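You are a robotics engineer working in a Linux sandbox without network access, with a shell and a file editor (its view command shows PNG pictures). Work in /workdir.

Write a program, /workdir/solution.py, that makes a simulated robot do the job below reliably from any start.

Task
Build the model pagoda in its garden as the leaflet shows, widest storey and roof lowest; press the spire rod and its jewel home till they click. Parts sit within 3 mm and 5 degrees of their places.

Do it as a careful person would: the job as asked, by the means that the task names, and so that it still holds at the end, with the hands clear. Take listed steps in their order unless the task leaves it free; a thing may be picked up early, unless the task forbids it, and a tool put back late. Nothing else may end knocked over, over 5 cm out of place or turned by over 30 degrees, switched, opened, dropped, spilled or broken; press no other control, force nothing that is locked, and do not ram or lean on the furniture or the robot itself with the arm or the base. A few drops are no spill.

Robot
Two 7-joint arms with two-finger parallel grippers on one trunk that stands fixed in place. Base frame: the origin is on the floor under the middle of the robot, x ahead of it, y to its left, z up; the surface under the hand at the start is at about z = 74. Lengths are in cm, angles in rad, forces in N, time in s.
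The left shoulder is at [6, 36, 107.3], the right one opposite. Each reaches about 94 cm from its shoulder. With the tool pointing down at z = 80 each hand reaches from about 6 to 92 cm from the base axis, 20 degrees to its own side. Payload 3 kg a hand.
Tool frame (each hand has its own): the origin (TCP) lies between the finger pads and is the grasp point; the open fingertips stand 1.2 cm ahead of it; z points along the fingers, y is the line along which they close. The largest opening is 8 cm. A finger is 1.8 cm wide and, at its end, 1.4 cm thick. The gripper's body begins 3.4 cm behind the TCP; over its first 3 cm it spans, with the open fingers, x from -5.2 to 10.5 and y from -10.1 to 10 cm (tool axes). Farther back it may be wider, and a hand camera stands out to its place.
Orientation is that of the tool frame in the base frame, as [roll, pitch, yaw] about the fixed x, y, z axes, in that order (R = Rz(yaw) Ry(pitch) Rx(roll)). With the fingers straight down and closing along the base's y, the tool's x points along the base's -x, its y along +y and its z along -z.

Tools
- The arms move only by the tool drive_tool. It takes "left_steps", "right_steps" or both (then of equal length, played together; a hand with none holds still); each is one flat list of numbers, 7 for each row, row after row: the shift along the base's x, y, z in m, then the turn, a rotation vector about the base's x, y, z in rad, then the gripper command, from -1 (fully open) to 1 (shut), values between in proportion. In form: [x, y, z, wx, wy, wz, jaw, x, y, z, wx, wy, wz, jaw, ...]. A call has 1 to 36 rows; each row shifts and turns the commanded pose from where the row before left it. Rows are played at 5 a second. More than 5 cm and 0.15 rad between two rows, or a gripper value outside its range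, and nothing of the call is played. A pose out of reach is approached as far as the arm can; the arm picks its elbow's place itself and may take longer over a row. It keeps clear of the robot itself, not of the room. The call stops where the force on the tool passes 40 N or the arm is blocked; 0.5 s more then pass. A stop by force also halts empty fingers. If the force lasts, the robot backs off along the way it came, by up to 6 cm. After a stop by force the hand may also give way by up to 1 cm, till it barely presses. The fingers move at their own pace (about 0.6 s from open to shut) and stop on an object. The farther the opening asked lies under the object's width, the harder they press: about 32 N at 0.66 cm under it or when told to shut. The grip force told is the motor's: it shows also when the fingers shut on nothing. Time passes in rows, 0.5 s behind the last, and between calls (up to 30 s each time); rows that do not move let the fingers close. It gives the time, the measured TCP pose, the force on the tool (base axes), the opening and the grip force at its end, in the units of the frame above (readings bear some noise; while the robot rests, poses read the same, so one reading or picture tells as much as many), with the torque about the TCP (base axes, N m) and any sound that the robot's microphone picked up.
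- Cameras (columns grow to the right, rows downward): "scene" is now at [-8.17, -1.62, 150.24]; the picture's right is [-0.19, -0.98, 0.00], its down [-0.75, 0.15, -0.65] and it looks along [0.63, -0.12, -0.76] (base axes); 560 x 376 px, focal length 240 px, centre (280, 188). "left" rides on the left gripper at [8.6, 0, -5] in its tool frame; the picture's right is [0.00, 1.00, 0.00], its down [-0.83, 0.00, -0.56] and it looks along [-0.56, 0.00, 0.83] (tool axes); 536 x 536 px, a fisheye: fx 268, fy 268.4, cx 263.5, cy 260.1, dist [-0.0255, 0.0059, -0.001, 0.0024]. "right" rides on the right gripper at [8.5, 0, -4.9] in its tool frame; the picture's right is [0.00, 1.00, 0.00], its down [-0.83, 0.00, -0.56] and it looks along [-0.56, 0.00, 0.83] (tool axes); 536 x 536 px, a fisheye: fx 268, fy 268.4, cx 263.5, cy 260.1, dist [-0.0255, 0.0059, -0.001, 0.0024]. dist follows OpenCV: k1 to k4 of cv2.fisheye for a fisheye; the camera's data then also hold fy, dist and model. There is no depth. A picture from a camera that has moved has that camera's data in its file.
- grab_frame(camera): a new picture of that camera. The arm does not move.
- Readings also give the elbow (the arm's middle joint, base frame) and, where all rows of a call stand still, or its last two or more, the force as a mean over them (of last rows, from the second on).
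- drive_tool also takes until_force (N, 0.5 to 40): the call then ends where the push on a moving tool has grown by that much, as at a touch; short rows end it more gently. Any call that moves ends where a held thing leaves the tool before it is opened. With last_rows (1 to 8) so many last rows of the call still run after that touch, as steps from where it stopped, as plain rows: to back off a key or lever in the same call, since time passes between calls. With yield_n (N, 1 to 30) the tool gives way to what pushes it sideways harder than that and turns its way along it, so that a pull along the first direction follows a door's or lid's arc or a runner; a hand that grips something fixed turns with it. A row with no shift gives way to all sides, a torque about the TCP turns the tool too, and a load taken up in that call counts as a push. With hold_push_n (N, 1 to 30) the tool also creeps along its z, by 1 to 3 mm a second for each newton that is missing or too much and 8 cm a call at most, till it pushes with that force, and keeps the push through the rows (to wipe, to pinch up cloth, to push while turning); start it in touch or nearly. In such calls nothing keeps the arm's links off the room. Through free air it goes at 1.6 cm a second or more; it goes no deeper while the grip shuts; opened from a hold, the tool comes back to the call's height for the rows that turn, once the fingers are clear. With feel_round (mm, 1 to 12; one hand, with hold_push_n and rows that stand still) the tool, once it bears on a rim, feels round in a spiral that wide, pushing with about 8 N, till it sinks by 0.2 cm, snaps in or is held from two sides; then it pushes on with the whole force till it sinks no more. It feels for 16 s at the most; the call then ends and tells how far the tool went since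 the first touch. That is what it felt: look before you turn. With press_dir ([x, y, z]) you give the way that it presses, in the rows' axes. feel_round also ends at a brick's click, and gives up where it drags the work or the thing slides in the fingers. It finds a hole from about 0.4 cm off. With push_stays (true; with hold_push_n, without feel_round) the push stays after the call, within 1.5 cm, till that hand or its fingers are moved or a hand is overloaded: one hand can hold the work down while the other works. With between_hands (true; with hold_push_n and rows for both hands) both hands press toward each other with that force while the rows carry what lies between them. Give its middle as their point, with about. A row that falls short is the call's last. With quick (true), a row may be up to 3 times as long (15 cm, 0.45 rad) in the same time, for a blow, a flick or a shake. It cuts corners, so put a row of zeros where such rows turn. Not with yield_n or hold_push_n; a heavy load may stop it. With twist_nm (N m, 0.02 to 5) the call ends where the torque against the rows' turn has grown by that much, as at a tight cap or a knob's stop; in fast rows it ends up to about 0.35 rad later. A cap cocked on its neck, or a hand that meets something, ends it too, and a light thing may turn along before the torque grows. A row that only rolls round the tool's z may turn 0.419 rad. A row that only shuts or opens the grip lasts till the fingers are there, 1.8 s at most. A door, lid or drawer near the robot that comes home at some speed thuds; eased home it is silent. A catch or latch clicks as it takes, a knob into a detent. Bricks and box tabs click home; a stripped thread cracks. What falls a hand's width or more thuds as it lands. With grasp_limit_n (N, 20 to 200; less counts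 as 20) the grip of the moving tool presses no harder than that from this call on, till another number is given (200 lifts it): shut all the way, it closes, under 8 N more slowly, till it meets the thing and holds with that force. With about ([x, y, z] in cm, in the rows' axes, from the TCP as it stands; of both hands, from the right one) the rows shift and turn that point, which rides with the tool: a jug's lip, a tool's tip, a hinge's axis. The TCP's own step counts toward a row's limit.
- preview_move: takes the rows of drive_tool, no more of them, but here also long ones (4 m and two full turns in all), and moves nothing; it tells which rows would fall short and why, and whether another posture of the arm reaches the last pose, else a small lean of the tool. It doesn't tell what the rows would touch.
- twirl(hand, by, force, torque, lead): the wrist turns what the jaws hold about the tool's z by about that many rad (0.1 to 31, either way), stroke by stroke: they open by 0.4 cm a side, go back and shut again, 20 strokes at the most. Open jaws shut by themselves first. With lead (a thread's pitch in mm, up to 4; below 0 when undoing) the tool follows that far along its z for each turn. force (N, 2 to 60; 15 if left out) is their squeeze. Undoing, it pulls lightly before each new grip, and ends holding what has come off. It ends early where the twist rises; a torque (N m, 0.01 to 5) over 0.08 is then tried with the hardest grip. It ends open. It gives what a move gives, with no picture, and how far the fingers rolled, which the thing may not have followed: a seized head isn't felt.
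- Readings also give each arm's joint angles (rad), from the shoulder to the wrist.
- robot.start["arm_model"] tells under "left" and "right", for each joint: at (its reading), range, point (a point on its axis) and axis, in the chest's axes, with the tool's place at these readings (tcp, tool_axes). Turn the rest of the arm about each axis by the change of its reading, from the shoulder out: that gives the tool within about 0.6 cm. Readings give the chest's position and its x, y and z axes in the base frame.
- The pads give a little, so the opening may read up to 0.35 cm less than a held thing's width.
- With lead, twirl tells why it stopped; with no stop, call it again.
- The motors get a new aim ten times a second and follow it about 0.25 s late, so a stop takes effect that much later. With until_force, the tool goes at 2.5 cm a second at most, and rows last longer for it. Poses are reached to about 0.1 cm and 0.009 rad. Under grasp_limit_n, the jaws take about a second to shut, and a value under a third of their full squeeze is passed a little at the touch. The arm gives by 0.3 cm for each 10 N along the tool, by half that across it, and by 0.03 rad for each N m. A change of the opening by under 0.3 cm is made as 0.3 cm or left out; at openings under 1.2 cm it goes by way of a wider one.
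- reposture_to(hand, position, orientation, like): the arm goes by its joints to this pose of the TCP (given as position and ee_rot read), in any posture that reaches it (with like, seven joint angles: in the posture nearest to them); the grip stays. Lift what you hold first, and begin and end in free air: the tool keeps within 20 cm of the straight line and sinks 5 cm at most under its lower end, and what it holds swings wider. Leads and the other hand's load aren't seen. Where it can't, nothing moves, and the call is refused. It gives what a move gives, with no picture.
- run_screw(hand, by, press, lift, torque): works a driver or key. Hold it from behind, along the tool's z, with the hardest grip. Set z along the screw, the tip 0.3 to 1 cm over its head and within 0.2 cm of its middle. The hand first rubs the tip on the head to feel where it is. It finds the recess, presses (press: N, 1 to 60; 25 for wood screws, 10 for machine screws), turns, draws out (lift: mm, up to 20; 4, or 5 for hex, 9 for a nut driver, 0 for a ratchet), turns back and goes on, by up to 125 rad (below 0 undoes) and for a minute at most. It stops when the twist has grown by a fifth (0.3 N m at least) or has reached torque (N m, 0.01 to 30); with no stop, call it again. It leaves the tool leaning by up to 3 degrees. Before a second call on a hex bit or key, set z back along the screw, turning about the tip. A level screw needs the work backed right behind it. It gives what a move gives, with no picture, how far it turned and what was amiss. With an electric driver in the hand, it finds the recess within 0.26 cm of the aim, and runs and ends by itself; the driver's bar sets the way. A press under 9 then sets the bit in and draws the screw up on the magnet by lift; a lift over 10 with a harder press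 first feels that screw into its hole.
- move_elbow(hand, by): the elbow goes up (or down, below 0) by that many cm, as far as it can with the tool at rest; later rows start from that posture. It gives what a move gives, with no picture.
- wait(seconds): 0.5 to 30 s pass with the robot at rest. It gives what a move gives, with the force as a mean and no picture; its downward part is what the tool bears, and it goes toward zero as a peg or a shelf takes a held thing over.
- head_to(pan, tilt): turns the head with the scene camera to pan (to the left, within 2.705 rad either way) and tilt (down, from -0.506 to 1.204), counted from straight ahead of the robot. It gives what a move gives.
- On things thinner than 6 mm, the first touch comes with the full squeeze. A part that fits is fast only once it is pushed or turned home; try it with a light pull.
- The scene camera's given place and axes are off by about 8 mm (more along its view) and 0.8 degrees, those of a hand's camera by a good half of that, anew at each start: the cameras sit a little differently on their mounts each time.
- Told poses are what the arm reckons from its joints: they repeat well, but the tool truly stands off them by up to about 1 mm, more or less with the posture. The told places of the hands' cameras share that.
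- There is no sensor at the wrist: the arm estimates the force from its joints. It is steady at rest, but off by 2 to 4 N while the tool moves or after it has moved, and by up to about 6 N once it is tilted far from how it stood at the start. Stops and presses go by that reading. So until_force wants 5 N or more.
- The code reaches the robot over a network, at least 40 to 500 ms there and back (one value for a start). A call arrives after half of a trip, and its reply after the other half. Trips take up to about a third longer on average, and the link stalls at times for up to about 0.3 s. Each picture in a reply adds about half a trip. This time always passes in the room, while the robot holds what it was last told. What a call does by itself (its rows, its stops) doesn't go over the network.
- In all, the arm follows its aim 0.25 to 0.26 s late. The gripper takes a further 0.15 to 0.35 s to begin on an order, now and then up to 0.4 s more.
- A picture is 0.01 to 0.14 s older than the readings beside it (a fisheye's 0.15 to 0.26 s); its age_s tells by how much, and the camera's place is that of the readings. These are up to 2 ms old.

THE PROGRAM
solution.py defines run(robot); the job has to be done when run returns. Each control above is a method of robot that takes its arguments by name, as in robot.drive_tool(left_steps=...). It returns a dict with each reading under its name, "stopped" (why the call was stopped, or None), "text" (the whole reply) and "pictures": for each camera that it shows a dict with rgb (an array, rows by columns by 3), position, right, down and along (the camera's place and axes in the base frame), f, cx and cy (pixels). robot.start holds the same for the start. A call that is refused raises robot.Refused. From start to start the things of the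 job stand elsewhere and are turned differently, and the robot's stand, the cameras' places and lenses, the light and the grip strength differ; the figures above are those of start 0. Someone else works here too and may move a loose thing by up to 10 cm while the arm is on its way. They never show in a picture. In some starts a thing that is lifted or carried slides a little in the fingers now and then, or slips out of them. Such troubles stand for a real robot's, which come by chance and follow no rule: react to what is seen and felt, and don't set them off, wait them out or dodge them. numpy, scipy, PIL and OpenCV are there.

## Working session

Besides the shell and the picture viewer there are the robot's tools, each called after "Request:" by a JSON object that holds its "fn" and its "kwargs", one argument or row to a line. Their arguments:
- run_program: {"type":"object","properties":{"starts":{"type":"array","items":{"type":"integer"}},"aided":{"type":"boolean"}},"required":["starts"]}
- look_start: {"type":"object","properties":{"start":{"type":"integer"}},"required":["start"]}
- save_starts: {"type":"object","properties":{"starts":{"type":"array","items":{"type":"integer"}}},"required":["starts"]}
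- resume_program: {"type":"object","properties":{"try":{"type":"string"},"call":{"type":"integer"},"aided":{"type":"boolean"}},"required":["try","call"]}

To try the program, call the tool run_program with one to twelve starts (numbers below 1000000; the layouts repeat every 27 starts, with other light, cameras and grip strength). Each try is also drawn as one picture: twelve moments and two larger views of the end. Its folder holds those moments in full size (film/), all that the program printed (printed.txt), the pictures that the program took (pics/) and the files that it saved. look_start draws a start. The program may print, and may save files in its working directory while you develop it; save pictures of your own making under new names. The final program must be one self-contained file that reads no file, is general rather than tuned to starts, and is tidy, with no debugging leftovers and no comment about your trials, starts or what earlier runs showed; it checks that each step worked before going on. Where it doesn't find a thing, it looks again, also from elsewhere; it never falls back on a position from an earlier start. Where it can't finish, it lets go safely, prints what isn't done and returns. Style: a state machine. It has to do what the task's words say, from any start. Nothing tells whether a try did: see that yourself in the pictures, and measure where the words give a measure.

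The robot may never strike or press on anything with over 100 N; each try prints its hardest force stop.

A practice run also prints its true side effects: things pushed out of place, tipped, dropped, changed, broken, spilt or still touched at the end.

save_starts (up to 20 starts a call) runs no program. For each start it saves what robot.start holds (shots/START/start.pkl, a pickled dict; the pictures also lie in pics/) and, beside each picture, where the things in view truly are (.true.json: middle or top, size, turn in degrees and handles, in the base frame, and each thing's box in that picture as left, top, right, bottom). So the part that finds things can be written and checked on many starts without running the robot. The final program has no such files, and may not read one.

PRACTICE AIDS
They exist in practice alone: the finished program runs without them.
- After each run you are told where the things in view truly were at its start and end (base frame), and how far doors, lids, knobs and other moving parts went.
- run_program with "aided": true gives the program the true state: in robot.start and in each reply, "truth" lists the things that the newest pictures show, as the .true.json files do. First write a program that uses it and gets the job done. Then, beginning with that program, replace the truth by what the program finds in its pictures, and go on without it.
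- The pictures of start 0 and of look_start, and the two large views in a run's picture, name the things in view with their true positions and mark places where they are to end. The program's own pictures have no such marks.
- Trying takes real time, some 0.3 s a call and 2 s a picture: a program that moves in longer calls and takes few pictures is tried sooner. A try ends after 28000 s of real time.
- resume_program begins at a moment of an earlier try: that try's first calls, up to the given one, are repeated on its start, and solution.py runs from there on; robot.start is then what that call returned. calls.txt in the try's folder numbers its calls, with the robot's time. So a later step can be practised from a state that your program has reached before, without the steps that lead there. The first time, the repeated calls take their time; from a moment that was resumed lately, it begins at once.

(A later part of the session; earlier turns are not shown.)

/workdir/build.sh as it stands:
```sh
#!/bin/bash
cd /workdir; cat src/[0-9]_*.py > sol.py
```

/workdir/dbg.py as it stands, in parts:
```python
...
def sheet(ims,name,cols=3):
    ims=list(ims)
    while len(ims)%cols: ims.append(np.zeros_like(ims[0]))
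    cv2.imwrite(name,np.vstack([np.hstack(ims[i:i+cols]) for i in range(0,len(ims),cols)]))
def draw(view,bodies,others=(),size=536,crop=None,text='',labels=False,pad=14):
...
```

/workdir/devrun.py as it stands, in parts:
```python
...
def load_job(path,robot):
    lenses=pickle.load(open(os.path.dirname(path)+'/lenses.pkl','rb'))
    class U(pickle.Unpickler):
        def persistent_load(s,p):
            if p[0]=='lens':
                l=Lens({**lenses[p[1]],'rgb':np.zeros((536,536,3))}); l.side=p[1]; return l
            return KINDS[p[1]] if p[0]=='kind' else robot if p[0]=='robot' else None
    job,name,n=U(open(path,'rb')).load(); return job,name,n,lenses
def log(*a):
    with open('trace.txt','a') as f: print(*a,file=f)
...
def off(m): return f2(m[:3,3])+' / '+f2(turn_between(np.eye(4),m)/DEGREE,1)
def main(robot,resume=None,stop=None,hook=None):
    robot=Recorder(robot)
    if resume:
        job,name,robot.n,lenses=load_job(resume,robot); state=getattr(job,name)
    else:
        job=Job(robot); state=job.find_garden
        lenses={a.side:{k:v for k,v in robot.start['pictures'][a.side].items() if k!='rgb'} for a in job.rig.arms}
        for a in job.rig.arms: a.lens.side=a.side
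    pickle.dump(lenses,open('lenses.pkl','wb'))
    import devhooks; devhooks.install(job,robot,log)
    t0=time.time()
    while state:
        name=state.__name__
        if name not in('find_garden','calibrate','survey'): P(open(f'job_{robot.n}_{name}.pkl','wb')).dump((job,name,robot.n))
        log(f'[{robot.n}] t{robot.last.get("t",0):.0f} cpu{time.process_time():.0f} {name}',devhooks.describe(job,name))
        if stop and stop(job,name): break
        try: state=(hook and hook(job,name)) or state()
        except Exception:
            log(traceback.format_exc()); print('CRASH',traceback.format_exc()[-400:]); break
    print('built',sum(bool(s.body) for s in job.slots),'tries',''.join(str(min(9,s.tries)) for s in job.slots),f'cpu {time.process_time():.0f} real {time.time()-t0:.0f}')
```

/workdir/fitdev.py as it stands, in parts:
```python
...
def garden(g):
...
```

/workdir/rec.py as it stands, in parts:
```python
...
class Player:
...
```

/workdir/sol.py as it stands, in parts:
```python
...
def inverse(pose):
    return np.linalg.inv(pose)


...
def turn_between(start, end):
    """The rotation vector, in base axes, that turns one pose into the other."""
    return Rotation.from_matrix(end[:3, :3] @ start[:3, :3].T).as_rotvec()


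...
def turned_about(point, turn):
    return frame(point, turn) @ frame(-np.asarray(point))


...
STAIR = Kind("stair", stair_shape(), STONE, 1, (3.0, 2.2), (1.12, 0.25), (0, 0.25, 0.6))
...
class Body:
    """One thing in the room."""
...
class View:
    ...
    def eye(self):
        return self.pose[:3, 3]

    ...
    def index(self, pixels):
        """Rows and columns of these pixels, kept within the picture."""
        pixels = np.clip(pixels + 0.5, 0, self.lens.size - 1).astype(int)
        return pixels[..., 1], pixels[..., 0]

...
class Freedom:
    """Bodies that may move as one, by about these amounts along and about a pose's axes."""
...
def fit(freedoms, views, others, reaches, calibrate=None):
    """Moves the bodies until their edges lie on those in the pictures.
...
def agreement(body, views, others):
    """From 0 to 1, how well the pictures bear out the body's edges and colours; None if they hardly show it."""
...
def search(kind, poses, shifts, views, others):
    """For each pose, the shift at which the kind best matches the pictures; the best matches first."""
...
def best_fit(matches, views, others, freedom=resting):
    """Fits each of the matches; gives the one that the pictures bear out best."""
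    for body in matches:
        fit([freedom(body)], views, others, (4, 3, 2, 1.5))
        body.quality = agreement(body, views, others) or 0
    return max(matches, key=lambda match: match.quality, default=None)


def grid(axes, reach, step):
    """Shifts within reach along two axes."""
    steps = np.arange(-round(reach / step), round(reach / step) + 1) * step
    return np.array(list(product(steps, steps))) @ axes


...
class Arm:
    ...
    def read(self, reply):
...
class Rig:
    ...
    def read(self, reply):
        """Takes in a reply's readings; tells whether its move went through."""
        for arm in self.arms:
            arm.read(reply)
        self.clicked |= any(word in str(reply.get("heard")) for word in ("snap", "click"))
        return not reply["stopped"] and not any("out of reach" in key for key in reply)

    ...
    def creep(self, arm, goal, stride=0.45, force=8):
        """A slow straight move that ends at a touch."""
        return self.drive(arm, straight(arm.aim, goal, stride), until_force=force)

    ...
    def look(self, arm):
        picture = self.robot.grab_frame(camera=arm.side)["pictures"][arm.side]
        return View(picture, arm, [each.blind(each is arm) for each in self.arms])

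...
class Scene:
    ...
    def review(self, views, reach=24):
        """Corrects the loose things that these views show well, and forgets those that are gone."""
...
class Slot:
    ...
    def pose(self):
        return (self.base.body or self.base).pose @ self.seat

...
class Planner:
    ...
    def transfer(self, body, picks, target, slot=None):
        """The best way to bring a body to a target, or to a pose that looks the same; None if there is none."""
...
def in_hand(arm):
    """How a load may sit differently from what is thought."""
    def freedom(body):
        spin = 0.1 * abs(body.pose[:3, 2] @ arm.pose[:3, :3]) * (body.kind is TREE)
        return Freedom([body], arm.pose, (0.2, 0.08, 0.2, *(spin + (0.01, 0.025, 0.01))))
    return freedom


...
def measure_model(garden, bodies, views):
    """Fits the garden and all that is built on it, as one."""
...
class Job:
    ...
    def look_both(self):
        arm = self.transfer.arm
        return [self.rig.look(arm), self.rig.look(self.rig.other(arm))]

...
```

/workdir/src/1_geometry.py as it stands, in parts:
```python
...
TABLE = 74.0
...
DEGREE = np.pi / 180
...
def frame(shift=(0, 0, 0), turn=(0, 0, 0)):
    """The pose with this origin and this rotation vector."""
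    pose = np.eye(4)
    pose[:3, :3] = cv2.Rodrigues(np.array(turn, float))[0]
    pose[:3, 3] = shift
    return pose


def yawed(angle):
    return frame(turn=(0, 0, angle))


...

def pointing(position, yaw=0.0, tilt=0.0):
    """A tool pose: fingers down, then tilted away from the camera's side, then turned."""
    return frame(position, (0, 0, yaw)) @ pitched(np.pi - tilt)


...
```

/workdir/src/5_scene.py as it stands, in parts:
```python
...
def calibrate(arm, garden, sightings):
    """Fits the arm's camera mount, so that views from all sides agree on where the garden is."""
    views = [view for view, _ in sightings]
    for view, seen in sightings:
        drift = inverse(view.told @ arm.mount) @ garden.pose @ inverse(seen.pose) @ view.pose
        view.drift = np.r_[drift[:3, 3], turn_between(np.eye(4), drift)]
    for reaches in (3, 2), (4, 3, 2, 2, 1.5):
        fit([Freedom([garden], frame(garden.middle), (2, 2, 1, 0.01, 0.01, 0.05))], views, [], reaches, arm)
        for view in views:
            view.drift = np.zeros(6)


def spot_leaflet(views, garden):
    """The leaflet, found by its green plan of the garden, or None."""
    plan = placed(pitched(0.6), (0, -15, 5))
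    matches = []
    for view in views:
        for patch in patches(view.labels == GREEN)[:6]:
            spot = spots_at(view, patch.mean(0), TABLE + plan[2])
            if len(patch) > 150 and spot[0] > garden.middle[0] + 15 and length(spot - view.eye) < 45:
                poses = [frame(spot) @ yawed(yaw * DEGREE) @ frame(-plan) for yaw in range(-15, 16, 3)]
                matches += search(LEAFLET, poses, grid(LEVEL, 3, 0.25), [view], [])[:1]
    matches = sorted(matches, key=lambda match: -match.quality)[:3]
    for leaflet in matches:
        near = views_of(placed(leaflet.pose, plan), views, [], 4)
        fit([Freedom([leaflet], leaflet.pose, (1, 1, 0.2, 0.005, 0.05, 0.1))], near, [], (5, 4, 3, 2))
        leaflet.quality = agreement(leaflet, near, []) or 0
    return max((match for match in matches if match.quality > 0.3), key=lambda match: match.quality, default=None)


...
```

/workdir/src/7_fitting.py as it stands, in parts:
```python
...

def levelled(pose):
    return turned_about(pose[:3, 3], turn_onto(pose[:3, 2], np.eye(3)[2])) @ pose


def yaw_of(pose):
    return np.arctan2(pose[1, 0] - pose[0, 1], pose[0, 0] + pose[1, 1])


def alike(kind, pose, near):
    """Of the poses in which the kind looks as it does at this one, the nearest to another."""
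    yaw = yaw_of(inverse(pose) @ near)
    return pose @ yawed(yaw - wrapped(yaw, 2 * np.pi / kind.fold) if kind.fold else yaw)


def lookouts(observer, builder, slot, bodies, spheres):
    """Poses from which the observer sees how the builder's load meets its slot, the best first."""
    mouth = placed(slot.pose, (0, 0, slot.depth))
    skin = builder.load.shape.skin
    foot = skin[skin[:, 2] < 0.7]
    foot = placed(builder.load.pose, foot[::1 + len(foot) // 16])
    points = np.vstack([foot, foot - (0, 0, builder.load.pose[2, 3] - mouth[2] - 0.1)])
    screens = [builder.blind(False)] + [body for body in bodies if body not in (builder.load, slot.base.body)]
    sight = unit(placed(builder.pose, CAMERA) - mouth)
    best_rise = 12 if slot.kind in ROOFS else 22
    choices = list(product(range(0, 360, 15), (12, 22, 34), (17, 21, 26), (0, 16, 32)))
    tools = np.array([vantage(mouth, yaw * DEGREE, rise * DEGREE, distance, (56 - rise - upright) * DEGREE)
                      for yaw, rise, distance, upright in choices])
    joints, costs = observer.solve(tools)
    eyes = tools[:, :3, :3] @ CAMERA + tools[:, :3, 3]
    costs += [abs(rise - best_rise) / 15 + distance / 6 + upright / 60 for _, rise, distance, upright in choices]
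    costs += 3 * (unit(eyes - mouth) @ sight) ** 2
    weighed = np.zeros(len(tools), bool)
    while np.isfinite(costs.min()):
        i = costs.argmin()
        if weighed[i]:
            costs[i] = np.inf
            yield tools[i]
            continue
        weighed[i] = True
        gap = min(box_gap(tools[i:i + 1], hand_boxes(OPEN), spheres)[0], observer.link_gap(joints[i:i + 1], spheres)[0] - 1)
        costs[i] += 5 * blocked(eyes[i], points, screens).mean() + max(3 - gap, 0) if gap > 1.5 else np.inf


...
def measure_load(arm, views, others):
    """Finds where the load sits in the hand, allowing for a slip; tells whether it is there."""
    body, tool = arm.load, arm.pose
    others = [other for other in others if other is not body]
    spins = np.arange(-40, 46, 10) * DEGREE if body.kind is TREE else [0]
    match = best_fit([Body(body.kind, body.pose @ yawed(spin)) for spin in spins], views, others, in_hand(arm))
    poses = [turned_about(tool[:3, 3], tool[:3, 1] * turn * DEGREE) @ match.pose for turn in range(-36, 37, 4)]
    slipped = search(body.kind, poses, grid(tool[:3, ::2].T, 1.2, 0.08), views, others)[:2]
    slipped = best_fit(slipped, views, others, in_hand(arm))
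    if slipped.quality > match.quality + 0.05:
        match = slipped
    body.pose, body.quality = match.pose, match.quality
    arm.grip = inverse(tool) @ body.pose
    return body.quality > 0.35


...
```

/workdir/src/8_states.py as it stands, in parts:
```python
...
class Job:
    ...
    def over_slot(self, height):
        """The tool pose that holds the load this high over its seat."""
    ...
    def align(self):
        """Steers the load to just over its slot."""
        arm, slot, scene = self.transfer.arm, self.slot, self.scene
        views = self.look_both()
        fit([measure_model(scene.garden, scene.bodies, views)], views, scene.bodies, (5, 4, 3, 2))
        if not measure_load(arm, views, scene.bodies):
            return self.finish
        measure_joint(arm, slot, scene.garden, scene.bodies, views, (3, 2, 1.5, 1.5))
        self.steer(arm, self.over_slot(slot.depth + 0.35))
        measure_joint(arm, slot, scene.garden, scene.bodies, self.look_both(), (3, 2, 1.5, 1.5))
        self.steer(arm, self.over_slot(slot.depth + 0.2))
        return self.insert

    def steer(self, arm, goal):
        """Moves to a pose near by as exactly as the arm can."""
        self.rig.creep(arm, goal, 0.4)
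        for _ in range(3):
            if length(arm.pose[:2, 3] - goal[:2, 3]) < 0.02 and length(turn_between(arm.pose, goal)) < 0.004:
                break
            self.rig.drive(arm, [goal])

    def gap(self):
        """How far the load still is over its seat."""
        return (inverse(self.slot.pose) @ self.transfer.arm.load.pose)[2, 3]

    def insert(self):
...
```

```bash
cd /workdir && cat runs/019_start1/trace.txt; ls runs/019_start1 | tr '\n' ' '
cat > js.py <<'EOF'
import sys,cv2,glob,numpy as np
run=sys.argv[1]; ims=[cv2.imread(f'/workdir/runs/{run}/j_{n}.png') for n in sys.argv[2:]]
if len(ims)%2 and len(ims)>1: ims.append(ims[0]*0)
cv2.imwrite('/workdir/v/a.png',np.vstack([np.hstack(ims[i:i+2]) for i in range(0,len(ims),2)]))
EOF
python3 js.py 019_start1 $(ls runs/019_start1 | grep '^j_' | sed 's/j_//;s/.png//' | sort -n)
```

```text
[0] t0 cpu1 find_garden 
[5] t4 cpu1 calibrate 
[39] t62 cpu6 survey 
[65] t90 cpu30 choose 
[65] t90 cpu46 approach === tree r c0.0 w2.7 t0/0 y55/0 at 66.8 3.1 78.2
[70] t127 cpu47 grasp q0.68 at 66.87 3.27 78.24
[74] t135 cpu47 carry open 2.57
[76] t139 cpu47 watch 
[78] t147 cpu47 align observer az45 rise22 d26 t18
   [80] joint -0.16 0.08 2.12 / -0.2 0.4 -0.2 grip -0.12 0.02 -0.02 / -0.2 0.5 -0.5 q0.60 base q0.71 drift 0.06 0.01 -0.04 garden 60.01 -14.97 74.08
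   [85] joint 0.01 0.04 1.29 / -0.0 -0.3 1.2 grip -0.13 0.05 0.02 / -0.2 0.2 0.6 q0.61 base q0.70 drift 0.01 0.01 -0.04 garden 60.00 -14.97 74.08
[89] t156 cpu49 insert 
   [90] creep ok -0.00 0.01 -0.01 / 0.0 0.1 -0.0 F -1.1 0.8 5.1 T -0.16 0.06 -0.04  
[90] t159 cpu49 release 
[93] t164 cpu49 verify 
[97] t171 cpu49 choose miss 0.08 -0.02 -0.07 / -0.2 0.3 0.0 q0.61
[97] t171 cpu50 approach === stair r c1.3 w3.0 t8/8 y-128/-180 at 49.8 29.0 75.0
[101] t183 cpu50 grasp q0.71 at 49.86 29.01 75.00
[105] t191 cpu50 carry open 2.96
[107] t196 cpu50 watch 
[109] t202 cpu51 align observer az150 rise22 d26 t34
   [111] joint 0.04 0.06 2.58 / 0.5 -13.7 0.0 grip 0.04 0.07 0.36 / 0.4 -14.0 0.2 q0.47 base q0.63 drift 0.07 0.04 -0.01 garden 59.98 -14.97 74.08
   [117] joint 0.05 0.03 1.34 / 0.5 -0.0 -0.0 grip -0.00 0.10 0.39 / 0.8 -14.0 0.4 q0.49 base q0.59 drift 0.06 0.05 -0.06 garden 59.97 -14.97 74.09
[121] t213 cpu52 insert 
   [122] creep STOP 0.05 -0.02 0.96 / -0.0 0.1 -0.1 F -0.6 0.7 -1.3 T -0.02 -0.19 -0.15  stopped in row 6 (right hand): the force on the tool changed by as much as was asked; the 
   [128] creep STOP 0.02 -0.01 0.97 / -0.1 -0.0 -0.1 F -0.3 0.7 0.0 T -0.18 0.03 0.07  stopped in row 4 (right hand): the force on the tool changed by as much as was asked; the 
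   [131] creep STOP -0.07 0.01 0.98 / 0.1 0.1 0.0 F -1.5 1.4 1.0 T -0.19 -0.25 -0.03  stopped in row 6 (right hand): the force on the tool changed by as much as was asked; the 
   [137] creep STOP 0.06 0.03 0.93 / -0.0 0.1 0.0 F -0.6 2.1 -0.6 T -0.17 -0.13 0.06  stopped in row 6 (right hand): the force on the tool changed by as much as was asked; the 
   [143] creep STOP -0.06 -0.01 0.96 / 0.2 0.1 0.1 F -0.1 2.6 0.8 T -0.12 -0.03 0.05  stopped in row 6 (right hand): the force on the tool changed by as much as was asked; the 
   [149] creep STOP 0.10 0.01 1.04 / -0.2 -0.0 -0.1 F -2.7 -2.6 1.9 T -0.22 -0.01 0.05  stopped in row 5 (right hand): the force on the tool changed by as much as was asked; the 
   [155] creep STOP -0.10 0.02 0.95 / 0.4 -0.0 -0.0 F 0.3 0.6 0.1 T 0.11 0.18 -0.03  stopped in row 6 (right hand): the force on the tool changed by as much as was asked; the 
   [161] creep STOP 0.05 -0.14 0.90 / -0.1 0.1 0.0 F -1.7 2.1 1.0 T -0.20 -0.30 0.13  stopped in row 6 (right hand): the force on the tool changed by as much as was asked; the 
   [167] creep STOP -0.11 -0.03 0.98 / 0.1 -0.0 0.0 F 0.0 -3.1 -0.2 T -0.21 0.00 0.07  stopped in row 5 (right hand): the force on the tool changed by as much as was asked; the 
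[168] t269 cpu52 finish 
calls.txt film film.png j_111.png j_117.png j_80.png j_85.png job_101_grasp.pkl job_105_carry.pkl job_107_watch.pkl job_109_align.pkl job_121_insert.pkl job_168_finish.pkl job_65_approach.pkl job_65_choose.pkl job_70_grasp.pkl job_74_carry.pkl job_76_watch.pkl job_78_align.pkl job_89_insert.pkl job_90_release.pkl job_93_verify.pkl job_97_approach.pkl job_97_choose.pkl lenses.pkl log.pkl pics printed.txt solution.py trace.txt 
```

View /workdir/v/a.png

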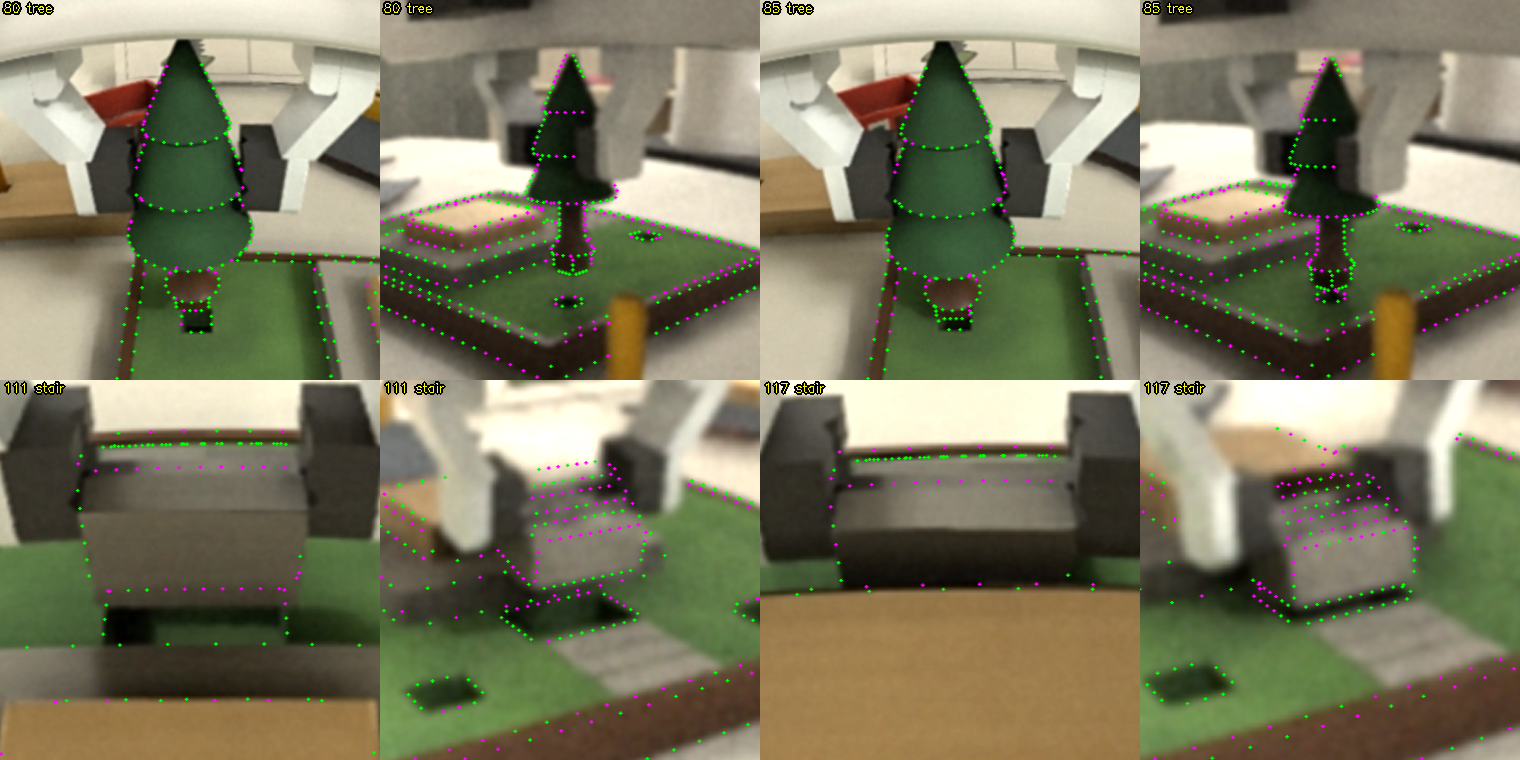

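```bash
cd /workdir && cat > replay.py <<'EOF'
"""dev only: a job from a checkpoint, fed from the log"""
import glob,os,sys
from dbg import *
import rec,devrun
from devhooks import off,f2
LOGS={}
def at(run,n,name='*'):
    if run not in LOGS: LOGS.clear(); LOGS[run]=rec.Player(run)
    p=LOGS[run]
    job,name,n,_=devrun.load_job(glob.glob(f'/workdir/runs/{run}/job_{n}_{name}.pkl')[0],p)
    first=min(int(os.path.basename(f).split('_')[1]) for f in glob.glob(f'/workdir/runs/{run}/job_*.pkl'))
    p.base=first if p.log[1][0]!='grab_frame' or first!=65 and os.path.exists(f'/workdir/runs/{run}/resumed') else 0
    p.base=first if os.path.exists(f'/workdir/runs/{run}/resumed') else 0
    p.n=n-p.base
    return job,p
def skip_to(job,p,n):
    """feeds the readings up to call n"""
    while p.n+p.base<n:
        p.n+=1; r=p.log[p.n][2]
        if isinstance(r,dict) and 'left_position' in r: job.rig.read(r)
def checkpoints(run,name): return sorted(int(os.path.basename(f).split('_')[1]) for f in glob.glob(f'/workdir/runs/{run}/job_*_{name}.pkl'))
EOF
sed -i "s/        job,name,robot.n,lenses=load_job(resume,robot); state=getattr(job,name)/        job,name,robot.n,lenses=load_job(resume,robot); state=getattr(job,name); open('resumed','w')/" devrun.py
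cat > v/c1.py <<'EOF'
from replay import *
job,p=at('019_start1',109); arm=job.transfer.arm; sc=job.scene
views=job.look_both()
fit([measure_model(sc.garden,sc.bodies,views)],views,sc.bodies,(5,4,3,2))
L=arm.load; ims=[]
for k in range(2):
    ims+=[draw(v,[L],sc.bodies,500,[L],f'{agreement(L,[v],sc.bodies):.2f}') for v in views]
    print(off(job.transfer.hold@inverse(arm.pose)@L.pose))
    fit([in_hand(arm)(L)],views,sc.bodies,(4,3,2,1.5))
ims+=[draw(v,[L],sc.bodies,500,[L],labels=True) for v in views]
sheet(ims[::2]+ims[1::2],'v/a.png',3)
EOF
export PYTHONPATH=$PYTHONPATH:.; python3 v/c1.py
```

```text
0.00 0.00 0.00 / 0.0 -0.0 -0.0
0.03 0.04 -0.03 / 0.0 0.7 0.1
```

View /workdir/v/a.png

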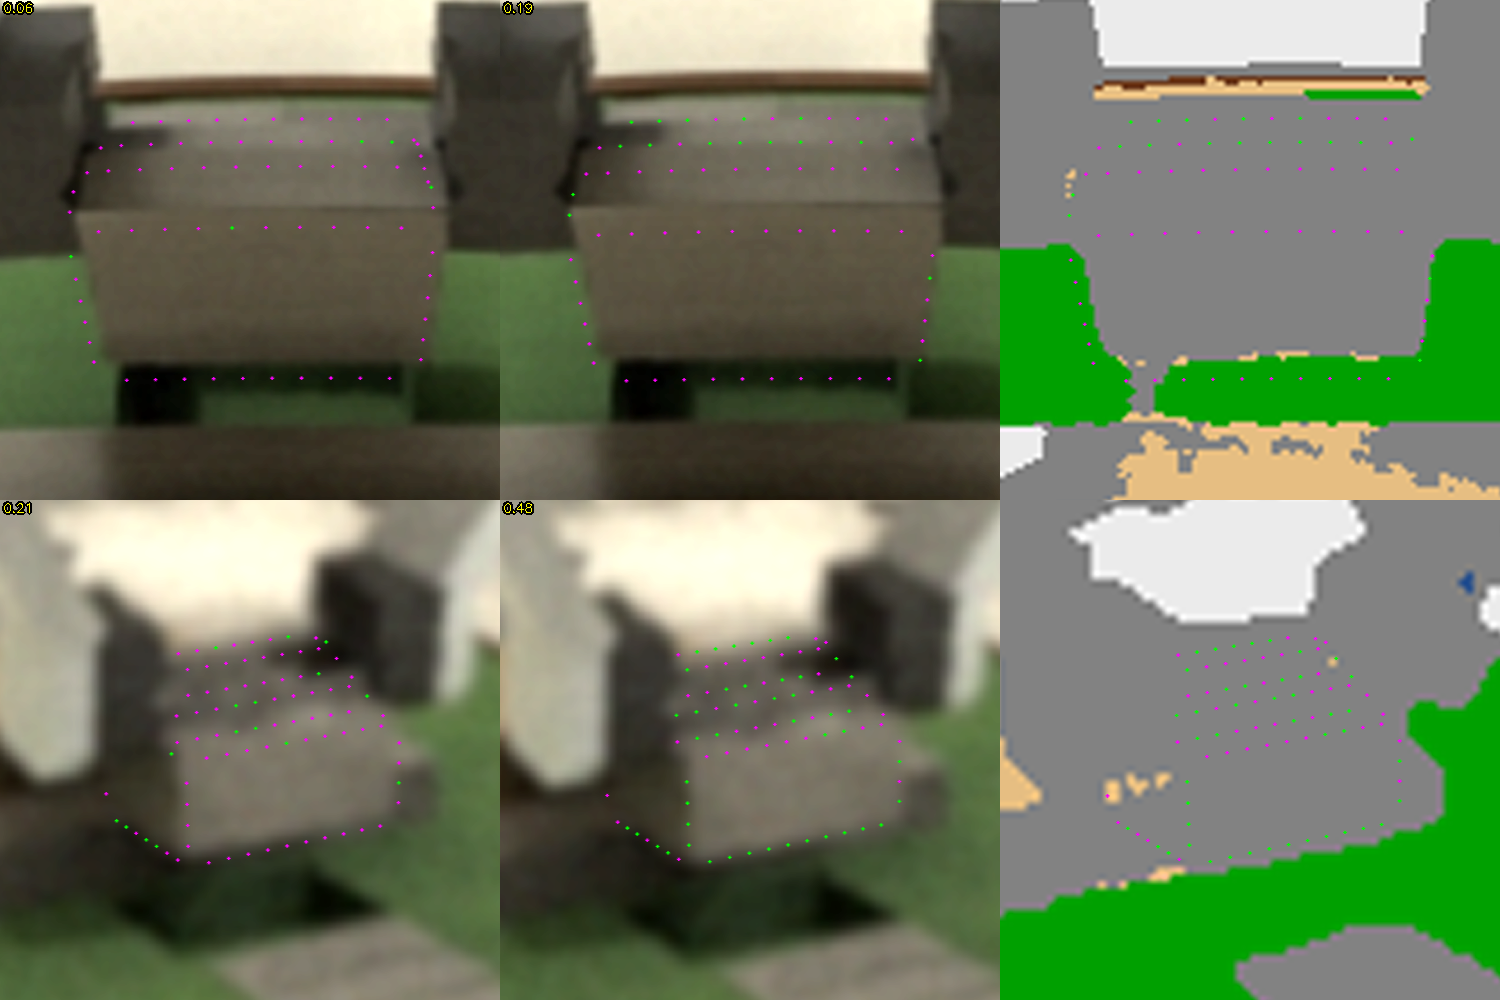

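```bash
cd /workdir && cat > v/c2.py <<'EOF'
from replay import *
job,p=at('019_start1',109); arm=job.transfer.arm; sc=job.scene
views=job.look_both()
fit([measure_model(sc.garden,sc.bodies,views)],views,sc.bodies,(5,4,3,2))
L=arm.load; tool=arm.pose; others=[b for b in sc.bodies if b is not L]
poses=[turned_about(tool[:3,3],tool[:3,1]*turn*DEGREE)@L.pose for turn in range(-20,21,4)]
t=time.time(); M=search(L.kind,poses,grid(tool[:3,::2].T,1.2,0.08),views,others); print(time.time()-t)
for m in M:
    q=m.quality; a=off(job.transfer.hold@inverse(tool)@m.pose); best_fit([m],views,others,in_hand(arm))
    print(f'{q:.2f}',a,'->',off(job.transfer.hold@inverse(tool)@m.pose),f'{m.quality:.2f}',[round(float(agreement(m,[v],others)),2) for v in views])
for a in job.rig.arms: print(off(a.mount))
M.sort(key=lambda m:abs(turn_between(m.pose,L.pose)).sum())
job2,p=at('019_start1',97,'approach'); skip_to(job2,p,100); v=job2.rig.look(job2.transfer.arm); b=job2.transfer.body; print(b.pose[:3,3]); job2.scene.review([v]); print(b.pose[:3,3])
sheet([draw(v,[M[0]],others,500,[L]) for v in views]+[draw(v,[b],[],500,[b])],'v/a.png',3)
EOF
export PYTHONPATH=$PYTHONPATH:.; python3 v/c2.py
```

```text
0.24238348007202148
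2.06 0.07 0.00 0.34 / -0.0 -16.0 0.0 -> -0.03 0.05 0.30 / 0.3 -14.1 0.1 0.50 [0.6, 0.43]
2.06 -0.28 0.00 0.35 / -0.0 -4.0 -0.0 -> -0.32 0.02 0.31 / 0.2 -5.4 -0.1 0.47 [0.54, 0.42]
2.04 -0.45 0.00 0.25 / 0.0 8.0 0.0 -> -0.45 0.05 0.20 / 0.1 7.4 -0.1 0.39 [0.37, 0.41]
2.04 -0.03 0.00 0.24 / 0.0 -0.0 -0.0 -> -0.16 0.07 0.12 / 0.2 0.6 0.3 0.52 [0.55, 0.5]
2.04 -0.11 -0.00 0.46 / -0.0 -12.0 0.0 -> -0.26 0.01 0.42 / 0.1 -12.9 -0.1 0.44 [0.52, 0.38]
2.02 -0.19 0.00 0.36 / -0.0 -8.0 0.0 -> -0.31 0.02 0.31 / 0.1 -5.9 -0.1 0.48 [0.54, 0.42]
2.02 -0.44 0.00 0.21 / 0.0 4.0 -0.0 -> -0.43 0.04 0.21 / 0.1 3.0 -0.1 0.48 [0.47, 0.49]
1.97 0.33 0.00 0.24 / -0.0 -20.0 -0.0 -> 0.37 0.00 0.22 / 0.1 -19.9 0.1 0.36 [0.37, 0.35]
1.95 -0.20 0.00 0.17 / 0.0 12.0 -0.0 -> -0.28 0.04 0.06 / 0.1 11.1 0.1 0.33 [0.31, 0.33]
1.92 0.24 0.00 0.61 / 0.0 20.0 0.0 -> 0.26 0.06 0.55 / 0.2 18.3 0.1 0.29 [0.33, 0.25]
1.90 -0.34 -0.00 0.06 / 0.0 16.0 -0.0 -> -0.40 0.01 0.01 / 0.1 17.0 0.2 0.32 [0.35, 0.29]
-0.44 -0.16 -0.64 / -0.0 -0.2 0.0
0.01 0.21 0.87 / -0.4 -0.3 0.9
[49.83 29.01 74.  ]
[49.86 29.02 74.02]
```

View /workdir/v/a.png

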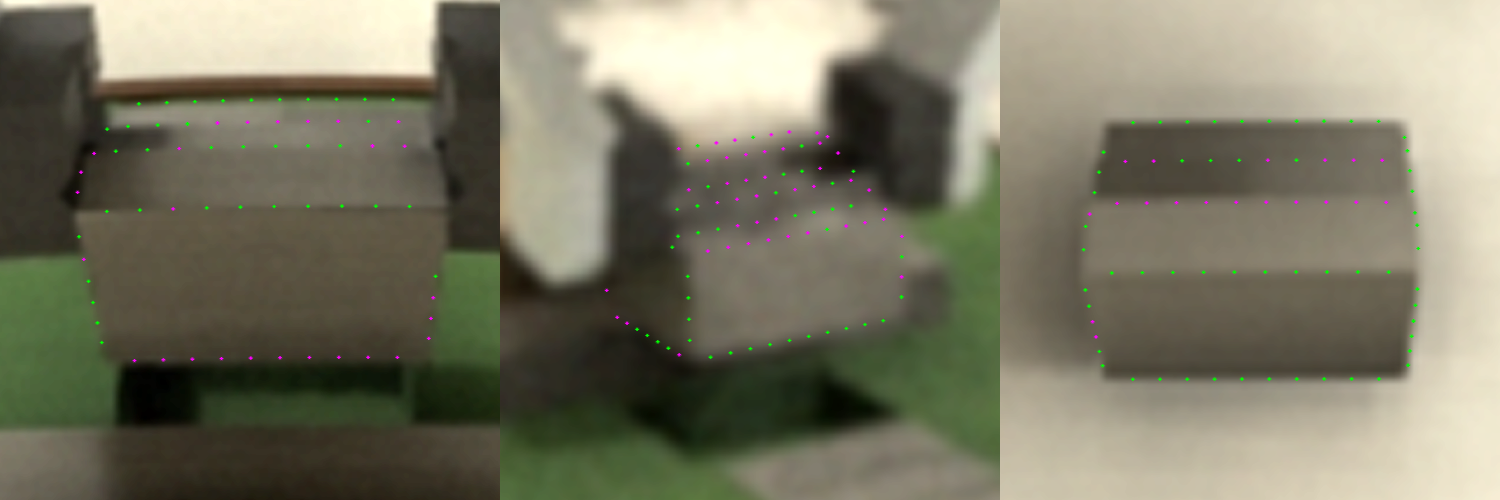

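```bash
cd /workdir && python3 - <<'EOF'
s=open('src/5_scene.py').read()
old=s[s.index("    views = [view for view, _ in sightings]"):s.index("def spot_leaflet")]
new='''    views = [view for view, _ in sightings]
    garden.pose = frame((*garden.pose[:2, 3], TABLE)) @ yawed(yaw_of(garden.pose))
    for view, seen in sightings:
        drift = inverse(view.told @ arm.mount) @ garden.pose @ inverse(seen.pose) @ view.pose
        view.drift = np.r_[drift[:3, 3], turn_between(np.eye(4), drift)]
    for reaches in (3, 2), (4, 3, 2, 2, 1.5):
        fit([Freedom([garden], garden.pose, (2, 2, 0.015, 0.001, 0.001, 0.05))], views, [], reaches, arm)
        for view in views:
            view.drift = np.zeros(6)


'''
s=s.replace(old,new); open('src/5_scene.py','w').write(s)
s=open('src/7_fitting.py').read()
a=s.index("def levelled"); b=s.index("def alike")
geo=s[a:b]; s=s[:a]+s[b:]
g=open('src/1_geometry.py').read(); g=g.replace("def pointing(",geo+"def pointing("); open('src/1_geometry.py','w').write(g)
s=s.replace('''    match = best_fit([Body(body.kind, body.pose @ yawed(spin)) for spin in spins], views, others, in_hand(arm))
''','''    near = search(body.kind, [body.pose], grid(tool[:3, ::2].T, 0.3, 0.05), views, others)[0]
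    matches = [Body(body.kind, body.pose)] + [Body(body.kind, near.pose @ yawed(spin)) for spin in spins]
    match = best_fit(matches, views, others, in_hand(arm))
''').replace("views, others)[:2]\n    slipped","views, others)[:4]\n    slipped").replace("match.quality + 0.05","match.quality + 0.07")
s=s.replace("(17, 21, 26)","(17, 19, 21, 23, 26)").replace("max(3 - gap, 0)","max(2.5 - gap, 0)")
open('src/7_fitting.py','w').write(s)
s=open('src/8_states.py').read()
s=s.replace('''        self.steer(arm, self.over_slot(slot.depth + 0.2))
        return self.insert
''','''        if slot.kind is STAIR:
            return self.tip_in
        self.steer(arm, self.over_slot(slot.depth + 0.2))
        return self.insert

    def tip_in(self):
        """Leads a part without chamfers in by one corner, and stands it up against the socket's walls."""
        arm, depth = self.transfer.arm, self.slot.depth
        seat = self.over_slot(0) @ arm.grip

        def tool(x, y, z, tip):
            tipped = turned_about((-1.1, 1.49, 0.2), tip * np.array([-8, -12, 0]) * DEGREE)
            return seat @ frame((x, y, depth + z)) @ tipped @ inverse(arm.grip)

        self.steer(arm, tool(0.25, -0.25, 0.3, 1))
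        for waypoint in (0.25, -0.25, -0.2, 1), (-0.1, 0.07, -0.2, 1), (-0.15, 0.07, -0.2, 0), (-0.13, 0.04, -depth - 0.15, 0):
            if not self.rig.creep(arm, tool(*waypoint), 0.15, 10):
                break
        return self.release if self.gap() < 0.3 else self.finish
''')
open('src/8_states.py','w').write(s)
EOF
./build.sh; cat > solution.py <<'EOF'
import sys; sys.path.insert(0,'/workdir')
import devrun
def run(robot): devrun.main(robot,'/workdir/runs/019_start1/job_109_align.pkl',stop=lambda job,name: name=='choose' and job.slots[5].body)
EOF
sed -n '108,112p' runs/019_start1/calls.txt | cut -c1-150
```

```text
108 197.0 s preview_move
109 202.4 s drive_tool
110 202.5 s grab_frame
111 202.6 s grab_frame
112 205.1 s drive_tool
```

Request:
{"fn": "resume_program", "kwargs": {
  "try": "019_start1",
  "call": 109
}}

```text
start 1: the program ran to its end; ended at 465 s after 165 calls; force stops 0; side effects: none; picture: runs/020_start1/film.png
truly, at the start (base frame, cm): widest pagoda storey middle [82.5, -1.6, 75.1], turned 122.0 degrees; widest pagoda roof middle [49.1, -61.0, 75.4], turned 95.0 degrees; wide pagoda storey middle [42.8, 2.3, 75.1], turned 86.0 degrees; wide pagoda roof middle [80.2, -40.6, 75.4], turned -78.0 degrees; middling pagoda storey middle [83.9, 26.4, 75.1], turned -153.0 degrees; middling pagoda roof middle [57.3, -40.1, 75.4], turned 130.0 degrees; narrow pagoda storey middle [43.2, 22.4, 75.1], turned -151.0 degrees; narrow pagoda roof middle [76.1, -60.7, 75.4], turned -113.0 degrees; narrowest pagoda storey middle [55.7, 12.3, 75.1], turned 3.0 degrees; narrowest pagoda roof middle [80.6, -17.5, 76.0], turned 55.0 degrees; model lantern middle [58.5, 25.7, 76.3], turned 95.0 degrees; model lantern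 middle [80.8, 13.6, 76.3], turned -179.0 degrees; model tree middle [66.7, 3.2, 78.1], turned -35.0 degrees; model stair middle [49.8, 29.0, 75.0], turned -38.0 degrees; spire dome middle [55.8, 2.4, 74.6], turned 68.0 degrees; ring stack middle [63.2, 18.8, 75.7], turned -100.0 degrees
truly, at the end (base frame, cm): widest pagoda storey middle [62.4, -15.0, 77.7], turned -180.0 degrees; widest pagoda roof middle [62.5, -15.0, 79.5], turned -180.0 degrees; wide pagoda storey middle [42.8, 2.3, 75.1], turned 86.0 degrees; wide pagoda roof middle [80.2, -40.6, 75.4], turned -78.0 degrees; middling pagoda storey middle [83.9, 26.4, 75.1], turned -153.0 degrees; middling pagoda roof middle [57.3, -40.1, 75.4], turned 130.0 degrees; narrow pagoda storey middle [43.2, 22.4, 75.1], turned -151.0 degrees; narrow pagoda roof middle [76.1, -60.7, 75.4], turned -113.0 degrees; narrowest pagoda storey middle [55.7, 12.3, 75.1], turned 3.0 degrees; narrowest pagoda roof middle [80.6, -17.5, 76.0], turned 55.0 degrees; model lantern middle [54.6, -19.5, 77.1], turned 90.0 degrees; model lantern middle [54.6, -10.5, 77.1], turned 90.0 degrees; model tree middle [64.3, -6.6, 78.8], turned -91.0 degrees; model stair middle [57.0, -15.0, 75.6], turned -89.0 degrees; spire dome middle [55.8, 2.4, 74.6], turned 68.0 degrees; ring stack middle [63.2, 18.8, 75.7], turned -100.0 degrees
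built 6 tries 000000000000000000 cpu 16 real 377
```

```bash
cd /workdir; cat $(ls -td runs/* | head -1)/trace.txt
```

```text
[109] t202 cpu1 align observer az150 rise22 d26 t34
   [111] joint -0.11 0.11 2.38 / 0.7 0.9 -0.1 grip -0.11 0.13 0.15 / 0.5 0.6 0.1 q0.53 base q0.64 drift 0.08 0.04 -0.03 garden 59.98 -14.95 74.08
   [117] joint 0.04 -0.01 1.33 / -0.4 -0.8 -0.5 grip -0.07 0.10 0.17 / 0.1 -0.4 -0.2 q0.65 base q0.65 drift 0.07 0.04 -0.05 garden 59.96 -14.97 74.09
[117] t208 cpu2 tip_in 
   [119] creep ok 0.27 -0.25 1.29 / -7.9 -12.1 -0.1 F 0.9 0.2 -0.7 T -0.11 0.00 -0.11  
   [120] creep ok -0.04 0.04 1.33 / -7.9 -12.1 -0.1 F -0.3 -0.3 0.0 T 0.09 -0.13 -0.12  
   [121] creep ok -0.10 0.06 0.80 / -0.1 -0.3 0.3 F 1.5 0.5 0.0 T -0.22 -0.07 -0.06  
   [122] creep ok -0.09 0.08 0.02 / 0.0 -0.4 0.3 F 2.6 -0.7 5.2 T 0.03 -0.10 -0.01  
[122] t218 cpu2 release 
[125] t223 cpu2 verify 
[129] t227 cpu2 choose miss -0.03 0.02 0.01 / -0.2 -0.0 0.4 q0.68
[129] t227 cpu3 approach === lantern l c0.0 w2.3 t0/0 y-89/-180 at 80.8 13.7 76.4
[134] t241 cpu3 grasp q0.55 at 80.85 13.62 76.39
[138] t250 cpu3 carry open 2.19
[140] t256 cpu3 watch 
   [142] travel failed right calls 2 45 -21 83 stopped in row 14 (left hand): the arm was blocked (arm near the other arm); the commanded pose is now the measured one
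[144] t265 cpu5 align observer az-105 rise12 d26 t44
   [146] joint 0.09 0.08 2.12 / -0.7 -0.1 0.1 grip 0.04 -0.12 -0.07 / -0.5 -0.1 -0.2 q0.62 base q0.59 drift 0.05 -0.10 -0.07 garden 59.77 -15.10 74.04
   [152] joint -0.05 -0.01 1.35 / -0.1 0.2 -0.0 grip 0.03 -0.11 -0.06 / -0.6 0.2 -0.0 q0.58 base q0.58 drift 0.07 -0.08 -0.07 garden 59.79 -15.09 74.06
[156] t275 cpu6 insert 
   [157] creep ok 0.04 -0.01 -0.02 / 0.2 -0.1 -0.0 F 0.9 2.4 3.7 T -0.19 0.37 -0.30  
[157] t278 cpu6 release 
[160] t283 cpu6 verify 
[164] t289 cpu6 choose miss 0.04 0.04 0.02 / 0.4 0.2 -0.4 q0.65
[164] t289 cpu6 approach === lantern l c0.0 w2.3 t0/0 y5/-0 at 58.7 25.7 76.4
[168] t298 cpu7 grasp q0.66 at 58.57 25.72 76.41
[172] t306 cpu7 carry open 2.19
[174] t311 cpu7 watch 
[176] t318 cpu7 align observer az-45 rise22 d26 t34
   [178] joint -0.08 -0.08 2.11 / -0.2 -0.3 -0.4 grip -0.03 -0.01 -0.00 / -0.2 -0.3 -0.3 q0.66 base q0.62 drift 0.02 -0.02 -0.01 garden 59.84 -15.02 74.05
   [184] joint 0.03 0.01 1.32 / -0.5 0.1 -0.0 grip -0.04 -0.03 -0.00 / -0.6 0.1 -0.3 q0.66 base q0.62 drift 0.03 -0.05 -0.03 garden 59.83 -15.03 74.01
[186] t327 cpu9 insert 
   [187] creep STOP -0.00 0.01 0.78 / -0.0 0.0 -0.0 F 2.0 1.3 -1.5 T -0.19 0.21 -0.02  stopped in row 7 (left hand): the force on the tool changed by as much as was asked; the c
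   [193] creep STOP 0.01 -0.01 0.78 / -0.0 0.0 -0.0 F 2.0 1.1 -0.9 T -0.25 0.24 -0.05  stopped in row 7 (left hand): the force on the tool changed by as much as was asked; the c
   [197] creep STOP 0.01 -0.03 0.79 / -0.0 0.0 -0.0 F 0.3 -0.3 -1.1 T -0.11 0.07 -0.16  stopped in row 7 (left hand): the force on the tool changed by as much as was asked; the c
   [203] creep ok 0.01 0.03 0.02 / -0.0 0.1 -0.0 F 2.0 0.5 2.4 T -0.05 0.34 -0.19  
[203] t350 cpu9 release 
[206] t355 cpu9 verify 
[210] t362 cpu9 choose miss -0.02 -0.00 -0.02 / -0.6 0.5 0.2 q0.60
[210] t362 cpu10 approach === widest storey l c3.1 w5.8 t15/15 y-59/-0 at 82.6 -1.6 75.1
[213] t368 cpu10 grasp q0.76 at 82.62 -1.71 75.08
[217] t376 cpu10 carry open 5.76
[219] t381 cpu10 watch 
[221] t389 cpu11 align observer az-45 rise22 d23 t34
   [223] joint -0.07 0.11 2.40 / 0.2 0.5 -0.0 grip 0.02 0.11 0.11 / 0.1 0.3 0.1 q0.66 base q0.59 drift 0.02 -0.03 0.02 garden 59.85 -14.98 74.04
   [229] joint 0.05 -0.02 1.38 / -0.0 -0.1 0.1 grip 0.00 0.07 0.09 / 0.0 0.2 0.2 q0.66 base q0.51 drift 0.04 -0.04 0.01 garden 59.84 -15.00 74.01
[233] t399 cpu12 insert 
   [234] creep ok -0.00 -0.03 0.07 / 0.1 -0.1 0.2 F 1.6 1.8 3.6 T -0.05 0.40 -0.06  
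[234] t402 cpu12 release 
[237] t407 cpu12 verify 
[241] t415 cpu13 choose miss -0.00 0.02 0.04 / 0.1 0.2 -0.2 q0.67
[241] t415 cpu13 approach === widest roof r c0.0 w4.4 t0/0 y5/90 at 49.1 -60.9 75.4
[246] t423 cpu13 grasp q0.76 at 49.14 -60.98 75.49
[250] t432 cpu13 carry open 4.39
[252] t437 cpu13 watch 
[254] t442 cpu14 align observer az120 rise12 d23 t28
   [256] joint 0.05 -0.01 1.92 / -0.1 0.3 -0.4 grip 0.10 -0.05 0.09 / -0.3 0.6 -0.1 q0.49 base q0.29 drift 0.00 0.00 -0.00 garden 59.94 -14.97 74.10
   [262] joint -0.03 -0.06 1.07 / 0.3 -0.1 0.1 grip 0.08 -0.07 0.09 / -0.3 0.5 -0.1 q0.51 base q0.31 drift 0.00 0.00 -0.00 garden 59.93 -15.01 74.10
[266] t453 cpu15 insert 
   [267] creep ok 0.02 -0.05 0.08 / 0.2 0.1 -0.0 F -0.9 1.3 2.5 T -0.09 0.06 0.06  
[267] t455 cpu15 release 
[270] t460 cpu15 verify 
[274] t465 cpu16 choose miss 0.05 -0.05 0.08 / -0.0 -0.1 0.1 q0.67
```

```bash
cd /workdir && python3 js.py 020_start1 117 152 184 229 256 262
```

```text
(no output)
```

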